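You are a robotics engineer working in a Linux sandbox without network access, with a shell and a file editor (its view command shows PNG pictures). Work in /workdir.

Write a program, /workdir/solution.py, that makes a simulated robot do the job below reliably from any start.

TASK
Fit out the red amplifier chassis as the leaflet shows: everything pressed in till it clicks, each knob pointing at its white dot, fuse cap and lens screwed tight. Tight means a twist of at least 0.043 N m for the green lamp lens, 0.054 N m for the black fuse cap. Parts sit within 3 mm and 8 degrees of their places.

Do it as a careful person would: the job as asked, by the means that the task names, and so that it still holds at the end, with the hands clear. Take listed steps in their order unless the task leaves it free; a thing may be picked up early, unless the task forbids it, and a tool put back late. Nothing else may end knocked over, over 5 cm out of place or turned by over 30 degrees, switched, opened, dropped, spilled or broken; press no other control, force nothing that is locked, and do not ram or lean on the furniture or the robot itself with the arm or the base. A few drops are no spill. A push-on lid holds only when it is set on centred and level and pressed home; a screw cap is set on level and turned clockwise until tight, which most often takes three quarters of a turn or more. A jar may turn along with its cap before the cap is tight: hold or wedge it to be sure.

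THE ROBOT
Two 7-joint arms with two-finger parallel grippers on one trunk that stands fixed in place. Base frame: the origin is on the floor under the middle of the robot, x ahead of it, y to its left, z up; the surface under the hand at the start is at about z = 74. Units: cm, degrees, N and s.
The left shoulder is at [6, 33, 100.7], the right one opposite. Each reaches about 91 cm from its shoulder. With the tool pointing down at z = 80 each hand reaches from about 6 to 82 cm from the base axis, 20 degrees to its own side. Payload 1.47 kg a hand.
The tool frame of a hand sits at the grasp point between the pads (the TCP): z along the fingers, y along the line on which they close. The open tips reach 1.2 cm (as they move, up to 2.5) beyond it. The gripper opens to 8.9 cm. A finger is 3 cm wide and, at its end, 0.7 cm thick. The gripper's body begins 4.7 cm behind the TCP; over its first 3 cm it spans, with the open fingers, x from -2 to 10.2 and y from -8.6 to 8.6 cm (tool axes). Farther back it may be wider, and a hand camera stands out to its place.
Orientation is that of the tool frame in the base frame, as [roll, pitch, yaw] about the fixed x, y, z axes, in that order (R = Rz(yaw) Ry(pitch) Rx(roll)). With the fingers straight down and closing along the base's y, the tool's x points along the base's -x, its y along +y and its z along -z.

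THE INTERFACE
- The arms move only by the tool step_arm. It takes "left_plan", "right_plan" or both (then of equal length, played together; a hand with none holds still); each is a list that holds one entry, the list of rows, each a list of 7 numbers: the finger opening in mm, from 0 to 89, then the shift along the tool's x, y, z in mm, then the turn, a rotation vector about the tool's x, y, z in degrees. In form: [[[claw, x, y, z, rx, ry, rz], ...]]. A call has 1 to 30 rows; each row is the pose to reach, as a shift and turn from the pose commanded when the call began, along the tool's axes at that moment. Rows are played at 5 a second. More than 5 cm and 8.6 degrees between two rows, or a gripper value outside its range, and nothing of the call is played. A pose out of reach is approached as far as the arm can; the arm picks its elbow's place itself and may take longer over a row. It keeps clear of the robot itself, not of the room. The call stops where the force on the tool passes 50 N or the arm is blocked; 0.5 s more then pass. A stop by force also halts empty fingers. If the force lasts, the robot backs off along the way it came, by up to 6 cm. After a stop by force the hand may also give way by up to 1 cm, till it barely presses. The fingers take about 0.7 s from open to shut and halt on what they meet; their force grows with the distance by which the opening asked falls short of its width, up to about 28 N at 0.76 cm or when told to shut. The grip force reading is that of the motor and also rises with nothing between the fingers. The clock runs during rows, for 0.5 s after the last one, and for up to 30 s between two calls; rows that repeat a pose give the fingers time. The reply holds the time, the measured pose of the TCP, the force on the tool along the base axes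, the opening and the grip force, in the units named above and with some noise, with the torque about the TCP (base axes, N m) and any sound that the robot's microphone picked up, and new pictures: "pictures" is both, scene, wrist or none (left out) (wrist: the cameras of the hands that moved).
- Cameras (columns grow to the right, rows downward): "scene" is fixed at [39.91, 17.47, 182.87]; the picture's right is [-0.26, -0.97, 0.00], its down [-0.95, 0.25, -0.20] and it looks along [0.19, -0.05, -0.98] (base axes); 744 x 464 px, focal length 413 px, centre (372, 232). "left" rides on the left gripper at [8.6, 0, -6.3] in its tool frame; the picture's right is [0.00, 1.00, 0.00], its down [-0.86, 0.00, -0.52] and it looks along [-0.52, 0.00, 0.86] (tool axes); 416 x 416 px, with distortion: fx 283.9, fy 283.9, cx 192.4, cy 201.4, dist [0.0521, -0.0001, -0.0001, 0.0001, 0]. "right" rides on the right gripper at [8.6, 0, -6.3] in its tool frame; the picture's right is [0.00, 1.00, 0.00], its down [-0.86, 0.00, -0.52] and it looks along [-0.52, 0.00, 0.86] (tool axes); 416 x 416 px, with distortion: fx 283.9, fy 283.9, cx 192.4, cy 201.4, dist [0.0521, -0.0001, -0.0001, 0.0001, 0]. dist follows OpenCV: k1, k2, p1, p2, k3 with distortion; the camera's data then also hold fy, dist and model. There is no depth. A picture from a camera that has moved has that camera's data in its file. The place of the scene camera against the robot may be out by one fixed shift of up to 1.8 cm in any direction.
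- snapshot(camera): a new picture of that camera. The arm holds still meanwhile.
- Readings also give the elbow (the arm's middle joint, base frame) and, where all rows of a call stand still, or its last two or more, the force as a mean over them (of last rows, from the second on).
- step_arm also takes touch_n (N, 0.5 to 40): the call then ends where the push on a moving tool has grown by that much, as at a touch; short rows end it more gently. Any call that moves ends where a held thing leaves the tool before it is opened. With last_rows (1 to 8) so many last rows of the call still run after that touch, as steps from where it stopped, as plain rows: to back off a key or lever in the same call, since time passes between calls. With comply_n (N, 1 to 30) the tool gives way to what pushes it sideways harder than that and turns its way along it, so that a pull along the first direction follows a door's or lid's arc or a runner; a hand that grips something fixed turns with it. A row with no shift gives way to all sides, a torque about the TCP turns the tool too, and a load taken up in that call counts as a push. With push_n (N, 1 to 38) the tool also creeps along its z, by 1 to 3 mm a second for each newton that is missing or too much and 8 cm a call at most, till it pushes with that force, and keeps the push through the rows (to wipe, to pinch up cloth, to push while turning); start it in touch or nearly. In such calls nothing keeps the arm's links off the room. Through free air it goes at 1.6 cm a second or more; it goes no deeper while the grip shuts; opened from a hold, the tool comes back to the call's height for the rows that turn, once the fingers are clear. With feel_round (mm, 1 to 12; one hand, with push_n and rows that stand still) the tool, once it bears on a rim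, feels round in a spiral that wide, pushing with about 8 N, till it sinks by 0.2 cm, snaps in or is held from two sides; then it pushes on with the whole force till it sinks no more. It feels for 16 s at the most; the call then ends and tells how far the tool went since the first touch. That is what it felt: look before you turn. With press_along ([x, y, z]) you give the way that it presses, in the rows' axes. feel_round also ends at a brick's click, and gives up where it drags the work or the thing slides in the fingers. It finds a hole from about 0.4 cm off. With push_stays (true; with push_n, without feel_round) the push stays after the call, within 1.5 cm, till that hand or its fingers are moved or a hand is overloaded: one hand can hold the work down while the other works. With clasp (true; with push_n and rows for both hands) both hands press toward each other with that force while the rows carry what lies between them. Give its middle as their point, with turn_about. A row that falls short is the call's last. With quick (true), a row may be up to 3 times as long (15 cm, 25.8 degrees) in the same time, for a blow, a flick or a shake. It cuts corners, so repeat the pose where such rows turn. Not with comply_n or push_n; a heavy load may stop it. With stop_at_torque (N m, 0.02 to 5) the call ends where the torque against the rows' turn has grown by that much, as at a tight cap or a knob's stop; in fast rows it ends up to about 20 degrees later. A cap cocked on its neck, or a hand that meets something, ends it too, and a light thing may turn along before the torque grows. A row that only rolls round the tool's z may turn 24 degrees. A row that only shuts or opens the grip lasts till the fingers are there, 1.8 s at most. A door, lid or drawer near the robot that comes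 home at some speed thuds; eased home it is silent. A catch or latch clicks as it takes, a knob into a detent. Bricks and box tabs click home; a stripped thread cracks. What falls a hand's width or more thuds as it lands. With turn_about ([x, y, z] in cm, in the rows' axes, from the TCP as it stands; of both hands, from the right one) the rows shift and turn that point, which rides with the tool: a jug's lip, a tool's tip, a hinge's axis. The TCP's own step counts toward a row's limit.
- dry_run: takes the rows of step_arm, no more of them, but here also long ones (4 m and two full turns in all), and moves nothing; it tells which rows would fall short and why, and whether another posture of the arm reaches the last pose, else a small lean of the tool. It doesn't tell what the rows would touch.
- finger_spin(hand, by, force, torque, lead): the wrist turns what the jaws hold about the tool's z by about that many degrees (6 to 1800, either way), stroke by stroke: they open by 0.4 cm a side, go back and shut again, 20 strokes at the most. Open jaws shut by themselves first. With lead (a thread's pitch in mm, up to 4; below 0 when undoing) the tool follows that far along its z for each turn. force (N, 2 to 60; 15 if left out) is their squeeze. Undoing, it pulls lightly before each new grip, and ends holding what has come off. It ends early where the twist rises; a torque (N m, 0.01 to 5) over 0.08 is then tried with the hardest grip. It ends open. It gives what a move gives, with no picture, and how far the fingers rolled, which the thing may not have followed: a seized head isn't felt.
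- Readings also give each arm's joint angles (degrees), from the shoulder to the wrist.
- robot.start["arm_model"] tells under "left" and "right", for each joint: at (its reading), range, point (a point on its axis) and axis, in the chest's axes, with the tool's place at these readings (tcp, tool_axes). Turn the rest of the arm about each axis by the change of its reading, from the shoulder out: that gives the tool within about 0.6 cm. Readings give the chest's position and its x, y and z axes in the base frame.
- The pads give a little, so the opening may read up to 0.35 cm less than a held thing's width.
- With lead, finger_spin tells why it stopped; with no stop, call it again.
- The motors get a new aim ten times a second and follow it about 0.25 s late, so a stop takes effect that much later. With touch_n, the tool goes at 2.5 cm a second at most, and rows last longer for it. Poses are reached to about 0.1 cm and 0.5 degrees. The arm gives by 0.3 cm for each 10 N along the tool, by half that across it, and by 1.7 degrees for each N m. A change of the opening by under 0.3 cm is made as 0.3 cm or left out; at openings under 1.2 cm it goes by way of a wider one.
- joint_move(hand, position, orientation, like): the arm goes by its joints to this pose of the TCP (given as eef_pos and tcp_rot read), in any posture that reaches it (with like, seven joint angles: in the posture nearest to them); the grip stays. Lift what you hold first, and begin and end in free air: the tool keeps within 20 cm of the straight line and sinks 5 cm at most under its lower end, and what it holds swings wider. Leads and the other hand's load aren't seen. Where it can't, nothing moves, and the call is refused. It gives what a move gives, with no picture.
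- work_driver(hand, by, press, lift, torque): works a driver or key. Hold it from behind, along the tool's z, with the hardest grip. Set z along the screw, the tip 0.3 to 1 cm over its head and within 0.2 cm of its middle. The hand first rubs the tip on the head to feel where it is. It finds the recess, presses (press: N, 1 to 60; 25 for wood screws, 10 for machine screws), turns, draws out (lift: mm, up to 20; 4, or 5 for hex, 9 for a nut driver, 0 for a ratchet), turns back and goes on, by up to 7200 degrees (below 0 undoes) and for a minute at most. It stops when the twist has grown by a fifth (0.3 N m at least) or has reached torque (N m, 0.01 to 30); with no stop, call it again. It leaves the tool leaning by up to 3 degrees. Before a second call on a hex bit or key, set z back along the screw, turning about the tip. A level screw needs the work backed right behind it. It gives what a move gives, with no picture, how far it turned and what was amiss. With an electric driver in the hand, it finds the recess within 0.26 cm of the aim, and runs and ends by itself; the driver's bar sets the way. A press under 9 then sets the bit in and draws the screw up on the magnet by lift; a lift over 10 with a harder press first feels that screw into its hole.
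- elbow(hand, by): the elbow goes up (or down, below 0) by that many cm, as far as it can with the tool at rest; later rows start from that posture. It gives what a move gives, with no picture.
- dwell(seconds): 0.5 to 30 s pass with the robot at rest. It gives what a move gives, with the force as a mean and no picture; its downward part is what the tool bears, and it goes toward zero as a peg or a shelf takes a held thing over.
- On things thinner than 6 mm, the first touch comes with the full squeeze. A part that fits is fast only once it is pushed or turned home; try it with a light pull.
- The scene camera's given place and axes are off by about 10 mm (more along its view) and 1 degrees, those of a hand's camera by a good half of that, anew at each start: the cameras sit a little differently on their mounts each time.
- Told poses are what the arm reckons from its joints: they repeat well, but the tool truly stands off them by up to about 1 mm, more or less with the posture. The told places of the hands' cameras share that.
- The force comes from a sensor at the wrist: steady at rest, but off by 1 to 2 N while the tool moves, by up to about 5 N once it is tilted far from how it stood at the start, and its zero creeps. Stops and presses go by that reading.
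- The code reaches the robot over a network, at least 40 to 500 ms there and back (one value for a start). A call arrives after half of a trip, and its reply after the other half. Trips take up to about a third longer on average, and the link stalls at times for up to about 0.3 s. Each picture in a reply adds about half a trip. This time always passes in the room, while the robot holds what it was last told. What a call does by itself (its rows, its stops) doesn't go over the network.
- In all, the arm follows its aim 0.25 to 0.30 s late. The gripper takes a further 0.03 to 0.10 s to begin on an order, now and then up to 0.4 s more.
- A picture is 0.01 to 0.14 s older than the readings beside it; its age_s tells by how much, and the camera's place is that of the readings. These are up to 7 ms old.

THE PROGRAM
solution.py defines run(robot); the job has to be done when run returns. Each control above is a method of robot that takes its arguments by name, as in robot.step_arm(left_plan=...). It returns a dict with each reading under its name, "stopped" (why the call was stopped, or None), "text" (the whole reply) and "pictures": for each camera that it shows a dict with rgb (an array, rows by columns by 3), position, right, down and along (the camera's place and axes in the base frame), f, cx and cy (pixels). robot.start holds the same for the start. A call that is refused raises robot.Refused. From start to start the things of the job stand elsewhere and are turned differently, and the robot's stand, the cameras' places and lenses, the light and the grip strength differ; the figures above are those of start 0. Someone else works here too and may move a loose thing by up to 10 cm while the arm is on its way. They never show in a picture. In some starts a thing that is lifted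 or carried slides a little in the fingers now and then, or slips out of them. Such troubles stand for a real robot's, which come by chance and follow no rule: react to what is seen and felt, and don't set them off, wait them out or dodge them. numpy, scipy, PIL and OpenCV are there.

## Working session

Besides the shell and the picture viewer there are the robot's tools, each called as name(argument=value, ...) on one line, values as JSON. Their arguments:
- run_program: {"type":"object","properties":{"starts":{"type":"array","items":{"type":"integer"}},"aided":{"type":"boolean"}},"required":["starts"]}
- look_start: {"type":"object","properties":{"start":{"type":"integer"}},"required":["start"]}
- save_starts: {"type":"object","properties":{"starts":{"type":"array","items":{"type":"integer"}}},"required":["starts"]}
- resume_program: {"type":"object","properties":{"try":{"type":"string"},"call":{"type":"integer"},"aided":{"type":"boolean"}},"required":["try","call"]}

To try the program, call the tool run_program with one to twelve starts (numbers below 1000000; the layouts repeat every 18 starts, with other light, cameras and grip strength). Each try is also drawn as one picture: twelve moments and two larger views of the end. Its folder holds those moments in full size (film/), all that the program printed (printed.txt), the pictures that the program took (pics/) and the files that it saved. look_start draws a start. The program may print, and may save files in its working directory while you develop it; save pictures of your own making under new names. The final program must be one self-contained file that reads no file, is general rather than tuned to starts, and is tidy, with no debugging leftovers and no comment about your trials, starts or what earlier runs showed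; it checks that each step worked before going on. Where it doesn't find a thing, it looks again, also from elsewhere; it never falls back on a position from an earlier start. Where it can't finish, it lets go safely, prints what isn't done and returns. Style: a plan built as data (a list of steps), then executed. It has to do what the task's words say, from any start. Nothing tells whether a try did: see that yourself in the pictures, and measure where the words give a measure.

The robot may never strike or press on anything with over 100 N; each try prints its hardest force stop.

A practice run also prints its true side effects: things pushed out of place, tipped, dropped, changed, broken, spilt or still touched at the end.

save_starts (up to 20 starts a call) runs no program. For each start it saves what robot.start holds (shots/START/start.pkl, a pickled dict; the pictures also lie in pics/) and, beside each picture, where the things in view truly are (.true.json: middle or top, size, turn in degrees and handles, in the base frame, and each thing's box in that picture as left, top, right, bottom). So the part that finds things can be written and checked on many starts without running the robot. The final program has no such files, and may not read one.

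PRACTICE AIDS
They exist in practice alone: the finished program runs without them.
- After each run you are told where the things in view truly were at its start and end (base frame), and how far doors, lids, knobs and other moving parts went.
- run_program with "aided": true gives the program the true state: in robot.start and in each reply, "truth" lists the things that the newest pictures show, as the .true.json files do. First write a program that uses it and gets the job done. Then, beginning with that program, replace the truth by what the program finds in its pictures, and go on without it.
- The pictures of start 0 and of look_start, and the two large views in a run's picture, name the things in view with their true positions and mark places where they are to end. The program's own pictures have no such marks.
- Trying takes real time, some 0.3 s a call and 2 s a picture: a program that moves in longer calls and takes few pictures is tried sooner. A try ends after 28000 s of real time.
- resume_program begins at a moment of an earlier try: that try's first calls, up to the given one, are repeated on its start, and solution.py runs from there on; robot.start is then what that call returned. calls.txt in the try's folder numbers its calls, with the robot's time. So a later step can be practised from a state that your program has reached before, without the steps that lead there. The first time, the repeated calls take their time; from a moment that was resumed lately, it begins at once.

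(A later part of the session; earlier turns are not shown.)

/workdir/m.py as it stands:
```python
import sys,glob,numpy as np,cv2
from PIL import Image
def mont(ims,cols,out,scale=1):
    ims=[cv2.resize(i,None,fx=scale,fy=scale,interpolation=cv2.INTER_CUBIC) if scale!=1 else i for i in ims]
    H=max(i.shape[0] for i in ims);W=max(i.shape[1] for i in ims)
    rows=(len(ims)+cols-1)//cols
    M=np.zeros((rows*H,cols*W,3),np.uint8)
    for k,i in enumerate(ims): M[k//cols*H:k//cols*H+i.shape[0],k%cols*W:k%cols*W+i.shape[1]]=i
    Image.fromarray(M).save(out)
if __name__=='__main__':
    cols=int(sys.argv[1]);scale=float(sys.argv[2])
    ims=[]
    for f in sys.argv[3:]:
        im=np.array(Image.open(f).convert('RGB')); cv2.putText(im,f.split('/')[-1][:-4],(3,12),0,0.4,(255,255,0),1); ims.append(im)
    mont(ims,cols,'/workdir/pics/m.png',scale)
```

```bash
cd /workdir && cat src/b_robot.py src/d_hand.py
```

```text
# ---------------------------------------------------------------- the robot's body

# Spheres round the left arm with all joints at zero: link, offset from the shoulder, radius.
ARM_SPHERES = np.array([
    (1, 0, -7.5, 1, 6.3), (1, 0, -7.5, 10, 6.2), (1, 0, -1, 11, 5.8), (1, 0, 0, 17, 5.2),
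    (2, 0.5, 0, 23, 5.3), (2, 5.3, -2.5, 29.3, 5.8), (3, 5.3, 6, 29.3, 5.8), (3, 1.4, 6, 33.7, 5.4),
    (3, -2.5, 6, 38, 5.7), (3, -2.5, 0, 38.5, 5.4), (3, -2.5, 0, 44, 4.8),
    (4, -2.5, 0.5, 49, 4.7), (4, -2.5, 4, 53, 3.4), (4, -2.5, 6.5, 56.5, 3.1), (4, -2.5, 6.8, 60, 3.5),
    (4, -2.5, 5.5, 63.5, 4.5), (5, -2.5, -1.5, 63.5, 5.0), (5, -6.5, 0, 64.8, 4.9),
    (5, -9.8, 0, 64.3, 5.0), (5, -10.1, 0, 68.5, 4.4)])
CAMERA_IN_TOOL = pose((8.6, 0, -6.3), np.c_[Y, unit((-0.8562, 0, -0.5166)), unit((-0.5166, 0, 0.8562))])
PAD_LENGTH = 3.8
BODY = 40               # the hand's spheres from this one on lie behind the pads


def tip_reach(gap):
    """How far the finger tips stand beyond the TCP at this opening."""
    return np.sqrt(5.5 ** 2 - (gap / 2 - 0.9) ** 2) - 3.0


def hand_spheres(gap):
    """Spheres (x, y, z, radius) that fill the gripper and its camera, in tool axes."""
    tip, half = tip_reach(gap), gap / 2
    swing = np.arcsin((half - 0.9) / 5.5) + 0.3
    out = [(x * (1.55 - r), s * (half + r), tip - back, r) for s in (-1, 1) for x in (-1, -0.33, 0.33, 1)
           for back, r in ((0.35, 0.35), (0.95, 0.4), (1.7, 0.5), (2.5, 0.52), (3.3, 0.55))]
    for s in (-1, 1):
        out += [(x, s * (half + 1.1), tip - 4.5, 0.8) for x in (-0.8, 0.8)]
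        out += [(x, s * (half / 2 + 1.5), tip / 2 - 6.0, 0.8) for x in (-0.8, 0.8)]
        out += [(0, s * (half + 2.5), tip - 6.0, 1.0),
                (0, s * (3.5 + 5.3 * np.sin(swing)), -9.06 + 5.3 * np.cos(swing), 0.9)]
    out += [(x, y, -5.6, 1.0) for x in (-1.1, 1.1) for y in np.linspace(-4, 4, 6)]
    for z, r in ((-7.3, 2.5), (-10, 3.0), (-12.7, 3.5)):
        out += [(0, y * (5.2 - r), z, r) for y in (-1, 0, 1)]
    out += [(0, 0, -16.5, 4.2), (0, 4.6, -16.3, 1.5), (0, -4.6, -16.3, 1.5),
            (9.3, 0, -7.4, 2.2), (7, 0, -9.2, 0.9), (5, 0, -10.6, 0.9)]
    out += [(-5.1, y, z, 1.6) for y in (-0.9, 0.9) for z in (-8.3, -10.3)]
    return np.array(out)


class Arm:
    """Kinematics of one arm; every method takes a batch of postures."""

    def __init__(self, start, side):
        model = start["arm_model"][side]
        points, axes = np.array(model["point"], float), unit(model["axis"])
        tool = pose(model["tcp"], np.array(model["tool_axes"], float).T)
        for j, angle in enumerate(model["at"]):
            R = turn(axes[j], -angle)
            back = pose(points[j] - R @ points[j], R)
            points[j + 1:], axes[j + 1:] = apply(back, points[j + 1:]), axes[j + 1:] @ R.T
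            tool = back @ tool
        chest = np.array(start["chest position"], float)
        self.points, self.axes = points + chest, np.round(axes)
        self.tool = pose(tool[:3, 3] + chest, np.round(tool[:3, :3]))
        self.shoulder = self.points[0]
        self.mirror = 1 if side == "left" else -1
        self.low, self.high = (np.array(model["range"], float) + [6, -6]).T
        self.low[3] = 24.0
        self.link = ARM_SPHERES[:, 0].astype(int)
        self.centres = ARM_SPHERES[:, 1:4] * [1, self.mirror, 1] + self.shoulder
        self.cross = np.array([np.cross(np.eye(3), a) for a in self.axes])

    def frames(self, q):
        q = np.radians(np.atleast_2d(q))[..., None, None]
        step = np.tile(np.eye(4), (len(q), 7, 1, 1))
        step[..., :3, :3] += np.sin(q) * self.cross + (1 - np.cos(q)) * (self.cross @ self.cross)
        step[..., :3, 3] = self.points - (step[..., :3, :3] @ self.points[..., None])[..., 0]
        for j in range(1, 7):
            step[:, j] = step[:, j - 1] @ step[:, j]
        return step

    def forward(self, q):
        return self.frames(q)[:, 6] @ self.tool

    def spheres(self, q):
        """Centres of the arm's spheres, and the tool's poses."""
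        F = self.frames(q)
        L = F[:, self.link]
        return (L[..., :3, :3] @ self.centres[..., None])[..., 0] + L[..., :3, 3], F[:, 6] @ self.tool

    def jacobian(self, F):
        axes = (F[..., :3, :3] @ self.axes[..., None])[..., 0]
        points = (F[..., :3, :3] @ self.points[..., None])[..., 0] + F[..., :3, 3]
        tip = (F[:, 6] @ self.tool)[:, None, :3, 3]
        return np.concatenate([np.cross(axes, tip - points), 20 * axes], 2)

    def agility(self, q):
        """How far the postures are from a singular one."""
        return np.linalg.svd(self.jacobian(self.frames(q)), compute_uv=False)[:, -1]

    def solve(self, q, target, rounds=40):
        """Postures near q that put the tool at the target(s), and whether each got there."""
        q = np.array(np.atleast_2d(q), float)
        target = np.broadcast_to(target, (len(q), 4, 4))
        miss = np.full(len(q), np.inf)
        live = np.arange(len(q))
        for _ in range(rounds):
            F = self.frames(q[live])
            T, goal = F[:, 6] @ self.tool, target[live]
            spin = Rotation.from_matrix(goal[:, :3, :3] @ T[:, :3, :3].transpose(0, 2, 1)).as_rotvec()
            error = np.c_[goal[:, :3, 3] - T[:, :3, 3], 20 * spin]
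            miss[live] = np.linalg.norm(error, axis=1)
            going = miss[live] > 0.01
            if not going.any():
                break
            live, J, error = live[going], self.jacobian(F[going]), error[going]
            error *= np.minimum(1, 12 / miss[live])[:, None]
            change = J @ np.linalg.solve(J.transpose(0, 2, 1) @ J + 0.4 * np.eye(6), error[..., None])
            q[live] = np.clip(q[live] + np.degrees(change[..., 0]), self.low, self.high)
        return q, miss < 0.05

    def follow(self, q, poses):
        """The postures that rows through these poses lead to, and whether all were reached."""
        q = np.atleast_2d(q)
        way, fine = [], np.ones(len(q), bool)
        for T in poses:
            nxt, reached = self.solve(q, T, 12)
            fine &= reached & (np.abs(nxt - q).max(1) < 25)
            q = nxt
            way.append(q)
        return np.stack(way, 1), fine

    def seeds(self, target):
        """Elbow-up postures to start from, with the wrist bent either way."""
        wrist = target[:3, 3] - 24.7 * target[:3, 2] - self.shoulder
        base = -self.mirror * heading(wrist)
        reach = np.clip(np.linalg.norm(wrist), 25, 64)
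        lift, bend = np.interp(reach, [25, 45, 64], [-40, 5, 60]), np.interp(reach, [25, 45, 64], [140, 110, 40])
        return np.array([(base + a, lift, -1.3 * a, bend, j5, j6, j7)
                         for a in (-50, -25, 0, 25, 50) for j5, j6 in ((0, 50), (0, -40), (-110, 40), (110, 40))
                         for j7 in (-90, 90)])

    def within_reach(self, targets):
        """A quick test that leaves out poses which no posture can reach."""
        z = targets[:, :3, 2]
        d = targets[:, :3, 3] - 24.67 * z - self.shoulder
        axial = (d * z).sum(1)
        radial = np.sqrt(np.maximum((d * d).sum(1) - axial ** 2, 0))
        return np.hypot(radial - 7.6, axial) < 64.6


# ---------------------------------------------------------------- obstacles

class Solids:
    """Boxes (pose, half sizes) and cylinders (pose of the middle, radius, half length)."""

    def __init__(self, boxes=(), cylinders=()):
        self.boxes, self.cylinders = list(boxes), list(cylinders)

    def __add__(self, other):
        return Solids(self.boxes + other.boxes, self.cylinders + other.cylinders)

    def clearance(self, centres, radii):
        """The least gap between the solids and each of a batch of sphere sets."""
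        least = np.full(len(centres), 4.0)
        centres = centres.astype(np.float32)
        middle = centres.mean(1)
        span = np.linalg.norm(centres - middle[:, None], axis=2).max(1) + radii.max()
        for T, *size in self.boxes + self.cylinders:
            near = np.flatnonzero(self.distance(middle, T, size) - span < least)
            if len(near):
                gaps = (self.distance(centres[near], T, size) - radii).min(1)
                least[near] = np.minimum(least[near], gaps)
        return least

    @staticmethod
    def distance(points, T, size):
        local = (points - T[:3, 3].astype(np.float32)) @ T[:3, :3].astype(np.float32)
        x, y, z = np.abs(local[..., 0]), np.abs(local[..., 1]), np.abs(local[..., 2])
        if len(size) == 1:
            out = [x - float(size[0][0]), y - float(size[0][1]), z - float(size[0][2])]
        else:
            out = [np.hypot(x, y) - float(size[0]), z - float(size[1])]
        outside = np.sqrt(sum(np.maximum(o, 0) ** 2 for o in out))
        return outside + np.minimum(np.maximum.reduce(out), 0)


def box(low, high, frame=np.eye(4)):
    low, high = np.array(low, float), np.array(high, float)
    return frame @ pose((low + high) / 2), (high - low) / 2


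def cylinder(frame, radius, bottom, top):
    return frame @ pose((0, 0, (bottom + top) / 2)), radius, (top - bottom) / 2


def carried(poses, spheres):
    """Centres of spheres given in tool axes, for a batch of tool poses."""
    return spheres[:, :3] @ poses[:, :3, :3].transpose(0, 2, 1) + poses[:, None, :3, 3]



def sphere_gaps(a, a_radii, b, b_radii):
    """The least gap between two batches of sphere sets."""
    return (np.linalg.norm(a[:, :, None] - b[:, None], axis=3) - a_radii[:, None] - b_radii).min((1, 2))


# ---------------------------------------------------------------- moving a hand

class Hand:
    """One arm with its gripper: straight moves by rows, and swings by joints round the obstacles."""

    def __init__(self, robot, side, readings):
        self.robot, self.side, self.readings = robot, side, readings
        self.arm = Arm(robot.start, side)
        self.opening = min(self.gap, 8.9)
        self.load = np.zeros((0, 4))
        self.other, self.clicked = None, False
        self.random = np.random.default_rng(0)

    def read(self, name):
        return np.array(self.readings[f"{self.side}_{name}"], float)

    @property
    def pose(self):
        return pose(self.read("eef_pos"), Rotation.from_euler("xyz", self.read("tcp_rot"), degrees=True).as_matrix())

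    @property
    def joints(self):
        return self.read("joint angles")

    @property
    def gap(self):
        return float(self.read("finger_gap"))

    def call(self, control, **arguments):
        self.readings.update(getattr(self.robot, control)(**arguments))
        heard = self.readings["text"].partition("heard:")[2].partition("\n")[0]
        self.clicked |= "snap" in heard or "click" in heard
        if heard: log('    heard', heard[:80])  #L
        return not self.readings["stopped"]

    def play(self, shifts, turns, **options):
        """One call of rows, given in cm and degrees along the tool's axes; False where it was stopped."""
        rows = np.c_[np.full(len(shifts), 10.0 * self.opening), 10 * np.array(shifts), turns]
        return self.call("step_arm", **{f"{self.side}_plan": [rows.tolist()]}, **options)

    def move(self, target, step=2.0, **options):
        """Goes straight to the target; False where it was stopped on the way."""
        for _ in range(6):
            change = inverse(self.pose) @ target
            shift, spin = change[:3, 3], rotvec(change[:3, :3])
            rows = int(max(np.linalg.norm(shift) / step, np.linalg.norm(spin) / 6)) + 1
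            share = np.arange(1, min(rows, 30) + 1)[:, None] / rows
            if not self.play(share * shift, share * spin, **options):
                return False
            if rows <= 30:
                break
        return True

    def shift(self, by, step=2.0, **options):
        return self.move(shifted(self.pose, by), step, **options)

    def approach(self, target, step, touch):
        """Goes straight toward the target until it touches something; tells how far short it ends."""
        short = np.inf
        for _ in range(4):
            before = short
            arrived = self.move(target, step, touch_n=touch)
            short = apart(self.pose, target)[0]
            if arrived or before - short < 0.15:
                break
        return short

    def grip(self, opening):
        """Drives the fingers toward this opening and tells where they halt."""
        self.opening = float(np.clip(opening, 0, 8.9))
        self.play(np.zeros((4, 3)), np.zeros((4, 3)))
        return self.gap

    def wrench(self, readings=3):
        """Force and torque on the tool at rest, along its own axes."""
        taken = []
        for _ in range(readings):
            self.call("dwell", seconds=0.5)
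            taken.append([self.read("wrist_force"), self.read("ft_torque")])
        return np.mean(taken, 0) @ self.pose[:3, :3]

    def force(self, zero):
        """The force on the tool, in the base frame, over that of the wrench zero."""
        return self.read("wrist_force") - self.pose[:3, :3] @ zero[0]

    def ease(self, zero):
        """Gives way until the tool no longer presses on anything."""
        for _ in range(12):
            if np.linalg.norm(self.force(zero)) < 4:
                break
            self.shift(0.025 * self.force(zero), 0.3)

    def turn_down(self, axis, degrees, **options):
        """Turns clockwise about the upright through this point; False where it was stopped."""
        start, rows = self.pose, int(np.ceil(abs(degrees) / 2))
        pivot = apply(inverse(start), (*axis[:2], start[2, 3]))
        turns = np.outer(np.arange(1, rows + 1) * -degrees / rows, start[2, :3])
        return self.play(np.zeros((rows, 3)), turns, turn_about=pivot.tolist(), **options)

    def feel_in(self, force, radius):
        """Presses straight down, feeling round for the hole."""
        self.play(np.zeros((3, 3)), np.zeros((3, 3)), push_n=force, feel_round=10 * radius,
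                  press_along=(-self.pose[2, :3]).tolist())

    def clearance(self, q, solids, gap=None, load=None):
        """The least gap between the arm, the hand or its load and anything else, for a batch of postures."""
        links, tools = self.arm.spheres(q)
        hand = hand_spheres(self.gap if gap is None else gap)
        spheres = np.r_[hand, self.load if load is None else load]
        radii = ARM_SPHERES[:, 4]
        room = np.minimum(solids.clearance(links, radii) - 1.0, solids.clearance(carried(tools, spheres), spheres[:, 3]))
        front = np.concatenate([links[:, -4:], carried(tools, hand[-24:])], 1)
        front_radii = np.r_[radii[-4:], hand[-24:, 3]]
        column = np.broadcast_to(self.arm.shoulder - np.outer((0, 9, 18), Z), (len(links), 3, 3))
        own = sphere_gaps(front, front_radii, np.concatenate([links[:, :7], column], 1), np.r_[radii[:7], 8, 7, 7])
        far_links, far_tool = self.other.arm.spheres(self.other.joints)
        far = np.concatenate([far_links, carried(far_tool, hand[-24:])], 1)
        other = sphere_gaps(np.concatenate([links, front], 1), np.r_[radii, front_radii], far, np.r_[radii, hand[-24:, 3]])
        return np.minimum(room, np.minimum(own - 1, other - 5))

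    def posture(self, poses, solids, gap=None, margin=0.0):
        """The best posture at the first pose from which rows lead through the others, or None."""
        arm, now = self.arm, self.joints
        q, reached = arm.solve(np.r_[arm.seeds(poses[0]), [now]], poses[0], 50)
        q = q[reached]
        if not len(q):
            return None
        way, fine = arm.follow(q, poses)
        flat = way.reshape(-1, 7)
        agility = arm.agility(flat).reshape(len(q), -1).min(1)
        clear = self.clearance(flat, Solids(), gap, np.zeros((0, 4)))
        clear = np.minimum(clear, solids.clearance(arm.spheres(flat)[0], ARM_SPHERES[:, 4]) - 1.5)
        clear = clear.reshape(len(q), -1).min(1)
        fine &= (agility > (2.5 if len(poses) > 1 else 1.0)) & (clear > margin)
        cost = (4 * np.maximum(0, 1 - agility / 5) - 0.5 * np.minimum(clear, 2) + np.abs(q - now).sum(1) / 200
                + np.abs(q[:, [2, 4, 6]]).max(1) / 100 + np.abs(q[:, 2]) / 100)
        return q[np.argmin(np.where(fine, cost, np.inf))] if fine.any() else None

    def route(self, goal, solids):
        """Postures between which the joints may run evenly to the goal: two trees grown toward each other."""
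        start = self.joints
        ends = self.clearance(np.array([start, goal]), solids)

        def free(a, b):
            q = np.linspace(a, b, int(np.abs(a - b).max() / 1.5) + 2)
            need = [end - 0.15 + np.abs(q - at).max(1) / 10 for end, at in zip(ends, (start, goal))]
            return (self.clearance(q, solids) >= np.minimum(np.minimum(*need), 1.8)).all()

        if free(start, goal):
            return [goal]
        trees = [[(start, None)], [(goal, None)]]
        low = np.maximum(np.minimum(start, goal) - 40, self.arm.low)
        high = np.minimum(np.maximum(start, goal) + 40, self.arm.high)
        for n in range(1500):
            aim = self.random.uniform(low, high)
            near = min(trees[n % 2], key=lambda node: np.linalg.norm(node[0] - aim))
            new = near[0] + (aim - near[0]) * min(1, self.random.uniform(5, 25) / np.abs(aim - near[0]).max())
            if not free(near[0], new):
                continue
            trees[n % 2].append((new, near))
            meet = min(trees[1 - n % 2], key=lambda node: np.linalg.norm(node[0] - new))
            if free(new, meet[0]):
                halves = []
                for node in ((new, near), meet)[::1 - 2 * (n % 2)]:
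                    halves.append([])
                    while node:
                        halves[-1].append(node[0])
                        node = node[1]
                way, out = halves[0][::-1] + halves[1], []
                while len(way) > 1:
                    way = way[next(k for k in range(len(way) - 1, 0, -1) if k == 1 or free(way[0], way[k])):]
                    out.append(way[0])
                return out
        raise Trouble("no free way for the arm")

    def swing(self, goal, solids):
        for q in self.route(goal, solids):
            self.run_joints(q)

    def run_joints(self, goal, splits=0):
        """One leg of a route, in pieces that keep the tool near a straight line."""
        start = self.joints
        tools = self.arm.forward(np.linspace(start, goal, 9))
        track = tools[:, :3, 3]
        bow = np.linalg.norm(track - np.linspace(track[0], track[-1], 9), axis=1).max()
        sag = min(track[0, 2], track[-1, 2]) - track[:, 2].min()
        if splits > 4 or (bow < 8 and sag < 2 and np.abs(goal - start).max() < 100):
            try:
                arrived = self.call("joint_move", hand=self.side, position=track[-1].tolist(), like=goal.tolist(),
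                                    orientation=Rotation.from_matrix(tools[-1, :3, :3]).as_euler("xyz", True).tolist())
            except self.robot.Refused:
                arrived = self.move(tools[-1]) if splits > 3 else None
            if arrived:
                return
            if arrived is not None:
                raise Trouble("the arm was stopped on its way")
        self.run_joints((start + goal) / 2, splits + 1)
        self.run_joints(goal, splits + 1)

    def go(self, poses, solids):
        """Swings to the first of these poses that it can take; False if there is none."""
        spheres = np.r_[hand_spheres(self.gap), self.load]
        poses = np.array(poses)
        fine = self.arm.within_reach(poses) & (solids.clearance(carried(poses, spheres), spheres[:, 3]) > 1.5)
        for T in poses[fine]:
            q = self.posture([T], solids)
            if q is not None:
                self.swing(q, solids)
                return True
        return False
```

```bash
cd /workdir && cat src/h_eyes.py src/x_log.py; cat draw.py common.py
```

```text
# ---------------------------------------------------------------- looking

SURFACE = 74.0
# Until the bench has been seen, everything low ahead of the robot and everything off to its sides counts as solid.
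UNSEEN = Solids([box((37, -90, 0), (150, 90, SURFACE + 14)), box((-90, 49, 0), (150, 90, 200)),
                 box((37, -90, 0), (150, -14, 150)), box((-20, -48, 60), (17, 48, SURFACE))])
# Place along the dials, distance, lean, bearing and roll of the views that calibrate the camera.
CALIBRATION = ((-7, 25, 0, 0, 0), (0, 24, 0, 0, 60), (-13, 22, 15, 0, 120), (-3, 22, 35, 0, 60), (-15, 22, 40, 0, 0),
               (-9, 22, 35, 0, -60), (-2, 22, 15, 0, -120), (-14, 24, 0, 0, -60), (1, 22, 30, 0, 0))
# Places on the bench top that a survey looks at, and those that it adds where a part is still missing.
SURVEY = ((22, -8), (12, -8), (4, -8), (-6, -8), (-6, 4), (4, 8), (-6, 16), (4, 22), (-6, 28), (4, 36), (-6, 39),
          (-6, 50), (4, 50), (14, 50), (24, 50))
WIDER_SURVEY = ((32, 50), (32, 35), (32, 20), (32, 5), (32, -8), (18, -3), (10, 2), (9, 14), (9, 28), (10, 42), (0, 46),
                (-9, 34), (-9, 10), (0, -4))


class Eyes:
    """Finds things with the camera of the working hand."""

    def __init__(self, hand):
        self.hand, self.mount, self.world = hand, np.eye(4), None

    def picture(self):
        self.hand.call("dwell", seconds=0.8)
        self.hand.call("snapshot", camera=self.hand.side)
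        keep(self)  #L
        return self.hand.readings["pictures"][self.hand.side]

    def scan(self, on_chassis=False):
        picture, hand = self.picture(), self.hand
        return Scan(picture, self.mount, self.world, hand.pose, np.r_[hand_spheres(hand.gap), hand.load], on_chassis)

    def aim(self, point, solids, distance, lean=0.0, bearing=0.0, roll=0.0):
        """Takes the camera to the free viewpoint nearest to the one asked; bearing 0 looks away from the shoulder."""
        outward = heading(point - self.hand.arm.shoulder)
        wish = pointing(outward + bearing, lean)[:, 2]
        ways = [(bearing, lean), (0, 0)] + [(b, a) for a in (12, 24, 36, 48) for b in range(0, 360, 45)]
        ranked = []
        for b, a in ways:
            axes = pointing(outward + b, a)
            cost = np.degrees(np.arccos(min(1, axes[:, 2] @ wish)))
            ranked += [(cost + abs(r) / 4, pose(point - distance * axes[:, 2], axes @ turn(Z, 90 + b + roll + r)))
                       for r in range(-180, 180, 30)]
        return self.hand.go([camera @ inverse(CAMERA_IN_TOOL) for _, camera in sorted(ranked, key=lambda r: r[0])], solids)

    def unsurveyed(self):
        """The solids, with the whole bench top taken as full of parts."""
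        return self.world.solids() + Solids([box((BENCH[0][0], -14, 0), (40, 57, 11), self.world.bench)])

    def overview(self, solids):
        """Views of the whole bench, one after the other."""
        for x, y in ((66, 16), (72, 28), (72, 2), (56, 16)):
            if self.aim(np.array([x, y, SURFACE]), solids, 55, 20, 15):
                yield View(self.picture(), self.mount)

    def find_bench(self):
        for view in self.overview(UNSEEN):
            chassis, red = find_pattern(view, view.red, chassis_pattern(), SURFACE, np.arange(0, 360, 6))
            bench, wood = find_pattern(view, view.wood, rack_pattern(), SURFACE, np.arange(-20, 21, 4))
            log('overview', round(red, 2), round(wood, 2))  #L
            if red > 0.55 and wood > 0.42:
                self.world = World(bench, chassis)
                if self.calibrate():
                    view.camera = view.told @ self.mount
                    self.world.bench = find_pattern(view, view.wood, rack_pattern(), self.world.chassis[2, 3], np.arange(-20, 21, 4))[0]
                    return self.world
        raise Trouble("the chassis or the rack is not to be found")

    def calibrate(self):
        """Learns how the camera sits, and where the chassis is, from the dots of the dials."""
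        world = self.world
        views = [View(self.picture(), self.mount) for x, *view in CALIBRATION
                 if self.aim(apply(world.chassis, (x, CONTROL_ROW, DECK)), self.unsurveyed(), *view)]
        for reach in (2.6, 0.5):
            fit = fit_dots(views, world.chassis, self.mount, reach, calibrate=True)
            if fit is None:
                return False
            world.chassis, self.mount = fit
            for view in views:
                view.camera = view.told @ self.mount
        log('mount', self.mount[:3, 3], rotvec(self.mount[:3, :3]), 'chassis', world.chassis[:3, 3], heading(world.chassis[:3, 0]).round(2), choff(world))  #L
        return True

    def locate_chassis(self, moved=False):
        """Checks where the chassis stands, and looks for it afresh where it is not there."""
        world = self.world
        for search_first in (False, True):
            if search_first:
                view = next(self.overview(self.unsurveyed() + UNSEEN), None)
                found = view and find_pattern(view, view.red, chassis_pattern(), world.chassis[2, 3], np.arange(0, 360, 6))
                if not found or found[1] < 0.4:
                    break
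                world.move_chassis(found[0])
                moved = True
            views, fit = [], None
            for x, lean, roll in ((-7, 10, 0), (-2, 25, 50), (-12, 25, -50), (-7, 0, 120)):
                if self.aim(apply(world.chassis, (x, CONTROL_ROW, DECK)), self.unsurveyed(), 26, lean, 0, roll):
                    views.append(View(self.picture(), self.mount))
                    fit = fit_dots(views, world.chassis, self.mount, 1.5)
                    log('  chassis', fit and ((fit[0] - world.chassis)[:2, 3], round(apart(fit[0], world.chassis)[1], 2)), choff(world))  #L
                    if fit and not moved and np.less(apart(fit[0], world.chassis), (0.15, 0.4)).all():
                        return
            if fit:
                world.move_chassis(fit[0])
                return
        raise Trouble("the chassis is not to be found")

    def survey(self):
        """Finds all the loose parts anew."""
        world, scans = self.world, []
        for places, lean in ((SURVEY, 0), (WIDER_SURVEY, 15)):
            scans += [self.scan() for x, y in places if self.aim(apply(world.bench, (x, y, 0)), self.unsurveyed(), 27, lean)]
            if not world.parts:
                world.bench = fit_edges(RACK_EDGES, world.bench, scans, 0.6)
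                log('bench', world.bench[:3, 3], heading(world.bench[:3, 0]).round(2))  #L
            world.parts = [part for part in world.parts if part.fitted] + find_parts(world, scans)
            if len(world.parts) == len(PLAN):
                break
        for can in world.loose(CAN):
            if not can.stands:
                self.tell_ends(can)

    def tell_ends(self, can):
        """Looks at a lying can's ends and turns its frame round where the foot is not the open one."""
        vote = 0.0
        ends = [(apply(can.frame, (0, 0, z)), way) for z, way in ((0, -1), (CAN.length, 1))]
        for centre, way in sorted(ends, key=lambda end: np.linalg.norm(end[0] - self.hand.arm.shoulder)):
            outward = way * can.frame[:3, 2]
            bearing = heading(-outward) - heading(centre - self.hand.arm.shoulder)
            if self.aim(centre, self.unsurveyed(), 24, 36, bearing):
                scan = self.scan()
                if unit(scan.camera[:3, 3] - centre) @ outward > 0.25:
                    vote += way * closed_end(scan, centre, outward)
            if abs(vote) > 0.4:
                break
        log('   can ends', round(vote, 2))  #L
        if vote < 0:
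            can.frame = can.frame @ pose(CAN.length * Z, turn(X, 180))

    def confirm(self, part, scans, least=0.65):
        """Refines the frame of a loose part; Trouble where the scans do not show it there."""
        frame, score = polish(part.kind, part.frame, scans)
        belief = score / USUAL[part.kind][int(part.stands)]
        log('  confirm', round(belief, 2), (Part(part.kind, frame).middle - part.middle)[:2], round(apart(frame, part.frame)[1], 1), off(Part(part.kind, frame)))  #L
        if belief < least:
            raise Trouble(f"the {part.kind.name} is not where it was")
        part.frame = frame

    def examine(self, part):
        """Looks closely at a loose part from above, from two sides."""
        scans = [self.scan() for roll in (-30, 30) if self.aim(part.middle, self.world.solids(), 22, 25 if part.stands and part.kind.length > 3 else 10, 2 * roll, roll)]
        self.confirm(part, scans)
        return scans

    def still_there(self, part, scans):
        """A last look at a part from just over it, and from the sides again where that leaves a doubt."""
        seen, scan = part.frame, self.scan()
        if sample(scan.open, scan.project(apply(seen, part.kind.spheres[:, :3]))).mean() < 0.7 or scan.camera[2, 2] > -0.55:
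            return True
        frame, score = polish(part.kind, seen, [scan])
        log('  last look', round(score / USUAL[part.kind][int(part.stands)], 2), np.round(apart(frame, seen), 2))  #L
        if score < 0.5 * USUAL[part.kind][int(part.stands)] or apart(frame, seen)[0] > 0.5:
            return False
        self.confirm(part, scans + [scan])
        return True

    def inspect(self, step):
        """Looks at a seat from the side; tells how much what sits there is like the step's part."""
        seat = self.world.seat(step)
        if self.aim(apply(seat, (0, 0, step.kind.length / 2)), self.world.solids(), 23, 25):
            scan = self.scan(True)
            log('  inspect', f'#{len(PICS) - 1}', round(polish(step.kind, seat, [scan])[1], 2))  #L

import pickle, builtins, time, json
_LOG=open('log.txt','w'); PICS=[]; TRUTH=[[]]; T0=time.time()
def log(*a): builtins.print(*a,file=_LOG,flush=True)
np.set_printoptions(precision=2,suppress=True,linewidth=170)
def note(h,tag):
    st=h.readings; s=h.side
    log(' ',tag,'t',st['clock'],st[s+'_eef_pos'],'F',st[s+'_wrist_force'],'T',st[s+'_ft_torque'],'gap',st[s+'_finger_gap'],st[s+'_grasp_force'],(st['stopped'] or '').partition('): ')[2][:50])
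NAMES={'capacitor':CAPACITOR,'rectifier':RECTIFIER,'output':OUTPUT,'preamp':PREAMP,'shielding':CAN,'cartridge':FUSE,'lens':LENS,'fuse cap':CAP,'knob':KNOB}
def kindof(x): return next((v for n,v in NAMES.items() if n in x['name']),None)
def keep(eyes):
    h=eyes.hand; r=h.readings; t=r.get('truth') or []
    TRUTH[0]=t+[o for o in TRUTH[0] if not any(o['name']==x['name'] and (np.linalg.norm(np.subtract(o['centre'],x['centre']))<1 or 'chassis' in x['name']) for x in t)]
    p=dict(r['pictures'][h.side]); w=eyes.world; log(f'      #{len(PICS)}') if 0 else 0
    PICS.append(dict(pic={k:v for k,v in p.items() if k!='rgb'},truth=t,pose=h.pose,gap=h.gap,mount=eyes.mount,t=r['clock'],load=h.load,
                     world=w and (w.bench,w.chassis,[(KINDS.index(q.kind),q.frame,q.fitted) for q in w.parts]),png=cv2.imencode('.png',np.asarray(p['rgb']))[1]))
def near(kind,c):
    return min([x for x in TRUTH[0] if kindof(x) is kind],key=lambda x:np.linalg.norm(c-x['centre']),default=None)
def off(p):
    c=p.middle+(0.28*p.frame[:3,1] if p.kind is KNOB else 0); x=near(p.kind,c)
    return f"#{len(PICS)-1} err {c-x['centre'] if x else ''}"
def choff(w):
    x=next((x for x in TRUTH[0] if 'chassis' in x['name']),None)
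    return f"err {w.chassis[:2,3]-x['centre'][:2]} {wrap(heading(w.chassis[:3,0])-x['yaw']):.1f}" if x else ''
def held(job):
    p=Part(job.part.kind,job.held_frame); x=near(p.kind,p.middle); return off(p)+(f" tilt {x['tilt']}" if x else '')
def result(job,p):
    x=near(p.kind,p.middle); return off(p)+(f" tilt {x['tilt']} yaw {wrap(x['yaw']-heading(job.world.chassis[:3,0])):.0f}" if x else '')+f" real {time.time()-T0:.0f}s"
def dump(): pickle.dump(PICS,open('log.pkl','wb'))
def gtag(m):
    g=m.grasp; t=np.degrees(np.arcsin(m.pick.frame[2,1]))
    return ('E' if g.width!=m.part.kind.width else f"{np.degrees(np.arccos(-g.tool[2,2])):.0f}"+('' if g.firm else 'w'))+(f't{t:.0f}' if abs(t)>3 else '')
from mock2 import *
def draw(W,S=4.2,tag=''):
    im=np.full((int(50*S),int(76*S),3),255,np.uint8); Bi=inverse(W.bench)
    px=lambda p:tuple(int(round(v*16)) for v in ((59-apply(Bi,p)[1])*S,(36-apply(Bi,p)[0])*S))
    def poly(F,pts,c,fill=False):
        P=np.array([[px(apply(F,(*p,0)[:3])) for p in pts]],np.int32)
        cv2.fillPoly(im,P,c,cv2.LINE_AA,4) if fill else cv2.polylines(im,P,True,c,1,cv2.LINE_AA,4)
    rect=lambda a,b:[(a[0],a[1]),(b[0],a[1]),(b[0],b[1]),(a[0],b[1])]
    poly(W.bench,rect(*BENCH),(150,150,150)); poly(W.bench,rect(*RACK),(200,140,60)); poly(W.chassis,rect((-22,-10),(22,10)),(220,0,0)); poly(W.chassis,rect((-20,-7),(19,-5.6)),(220,0,0))
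    col={CAPACITOR:(0,60,255),RECTIFIER:(230,120,0),OUTPUT:(60,60,60),PREAMP:(170,0,200),CAN:(0,170,190),FUSE:(255,0,0),LENS:(0,190,0),CAP:(0,0,0),KNOB:(190,170,90)}
    for p in W.parts:
        k=p.kind
        if k is KNOB: poly(p.frame,BLADE,col[k],True)
        elif p.stands: cv2.circle(im,px(p.frame[:3,3]),int(k.width/2*S*16),col[k],-1,cv2.LINE_AA,4)
        else:
            o=[(0,r,z) for z,r in k.outline]+[(0,-r,z) for z,r in k.outline[::-1]]; poly(p.frame,o,col[k],True); cv2.circle(im,px(p.frame[:3,3]),30,(255,255,0),-1,cv2.LINE_AA,4)
    cv2.putText(im,tag,(130,14),0,0.5,(0,0,0)); return im
if __name__=='__main__':
    ims=[draw(setup(s)[1],tag=f'L{s}') for s in [int(a) for a in sys.argv[1:]] or sorted(WORLDS)]
    ims+=[ims[0]*0]*(-len(ims)%3); save(np.vstack([np.hstack(ims[i:i+3]) for i in range(0,len(ims),3)]))
import os,sys,pickle,json,time,glob
for f in ('a_head','b_robot','c_things','f_view','g_parts'):
    if os.path.exists(f'/workdir/src/{f}.py'): exec(compile(open(f'/workdir/src/{f}.py').read(),f'/workdir/src/{f}.py','exec'))
from m import mont
log=lambda *a:None; off=lambda p:0
from PIL import Image
np.set_printoptions(precision=2,suppress=True,linewidth=170)
STARTS=(18,19,20,21,23,24,25,26,27,34)
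def save(im,n='m'): Image.fromarray(np.clip(im,0,255).astype(np.uint8)).save(f'/workdir/pics/{n}.png')
NAMES={'capacitor':CAPACITOR,'rectifier':RECTIFIER,'output':OUTPUT,'preamp':PREAMP,'shielding':CAN,'cartridge':FUSE,'lens':LENS,'fuse cap':CAP,'knob':KNOB}
def kindof(x): return next((v for n,v in NAMES.items() if n in x['name']),None)
def alltruth(L):
    out=[]
    for e in L[::-1]:
        for x in e['truth'] or []:
            if kindof(x) and not any(o['name']==x['name'] and np.linalg.norm(np.subtract(o['centre'],x['centre']))<1 for o in out): out.append(x)
    return out
def load(s):
    L=pickle.load(open(f'runs/018_start{s}/log.pkl','rb')); M,C,B=pickle.load(open('cal.pkl','rb'))[s]
    if s==20: M=pose((0.25,0.2,0.1),turn((0.26,0.6,0),1)); C=pose((84.6,14.7,74),turn(Z,100)); B[2,3]=74
    W=World(B,C); sv=[e for e in L if e['tag']=='survey']
    return L,W,[Scan(e['pic'],M,W,e['pose'],hand_spheres(e['gap'])) for e in sv],alltruth(L)
def loadrun(run):
    return pickle.load(open(glob.glob(f'/workdir/runs/{run}')[0]+'/log.pkl','rb'))
def scanof(e,on=False):
    W=World(*e['world'][:2]); W.parts=[Part(KINDS[k],f,ft) for k,f,ft in e['world'][2]]
    return Scan(dict(e['pic'],rgb=cv2.imdecode(e['png'],1)),e['mount'],W,e['pose'],np.r_[hand_spheres(e['gap']),e['load']],on),W
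```

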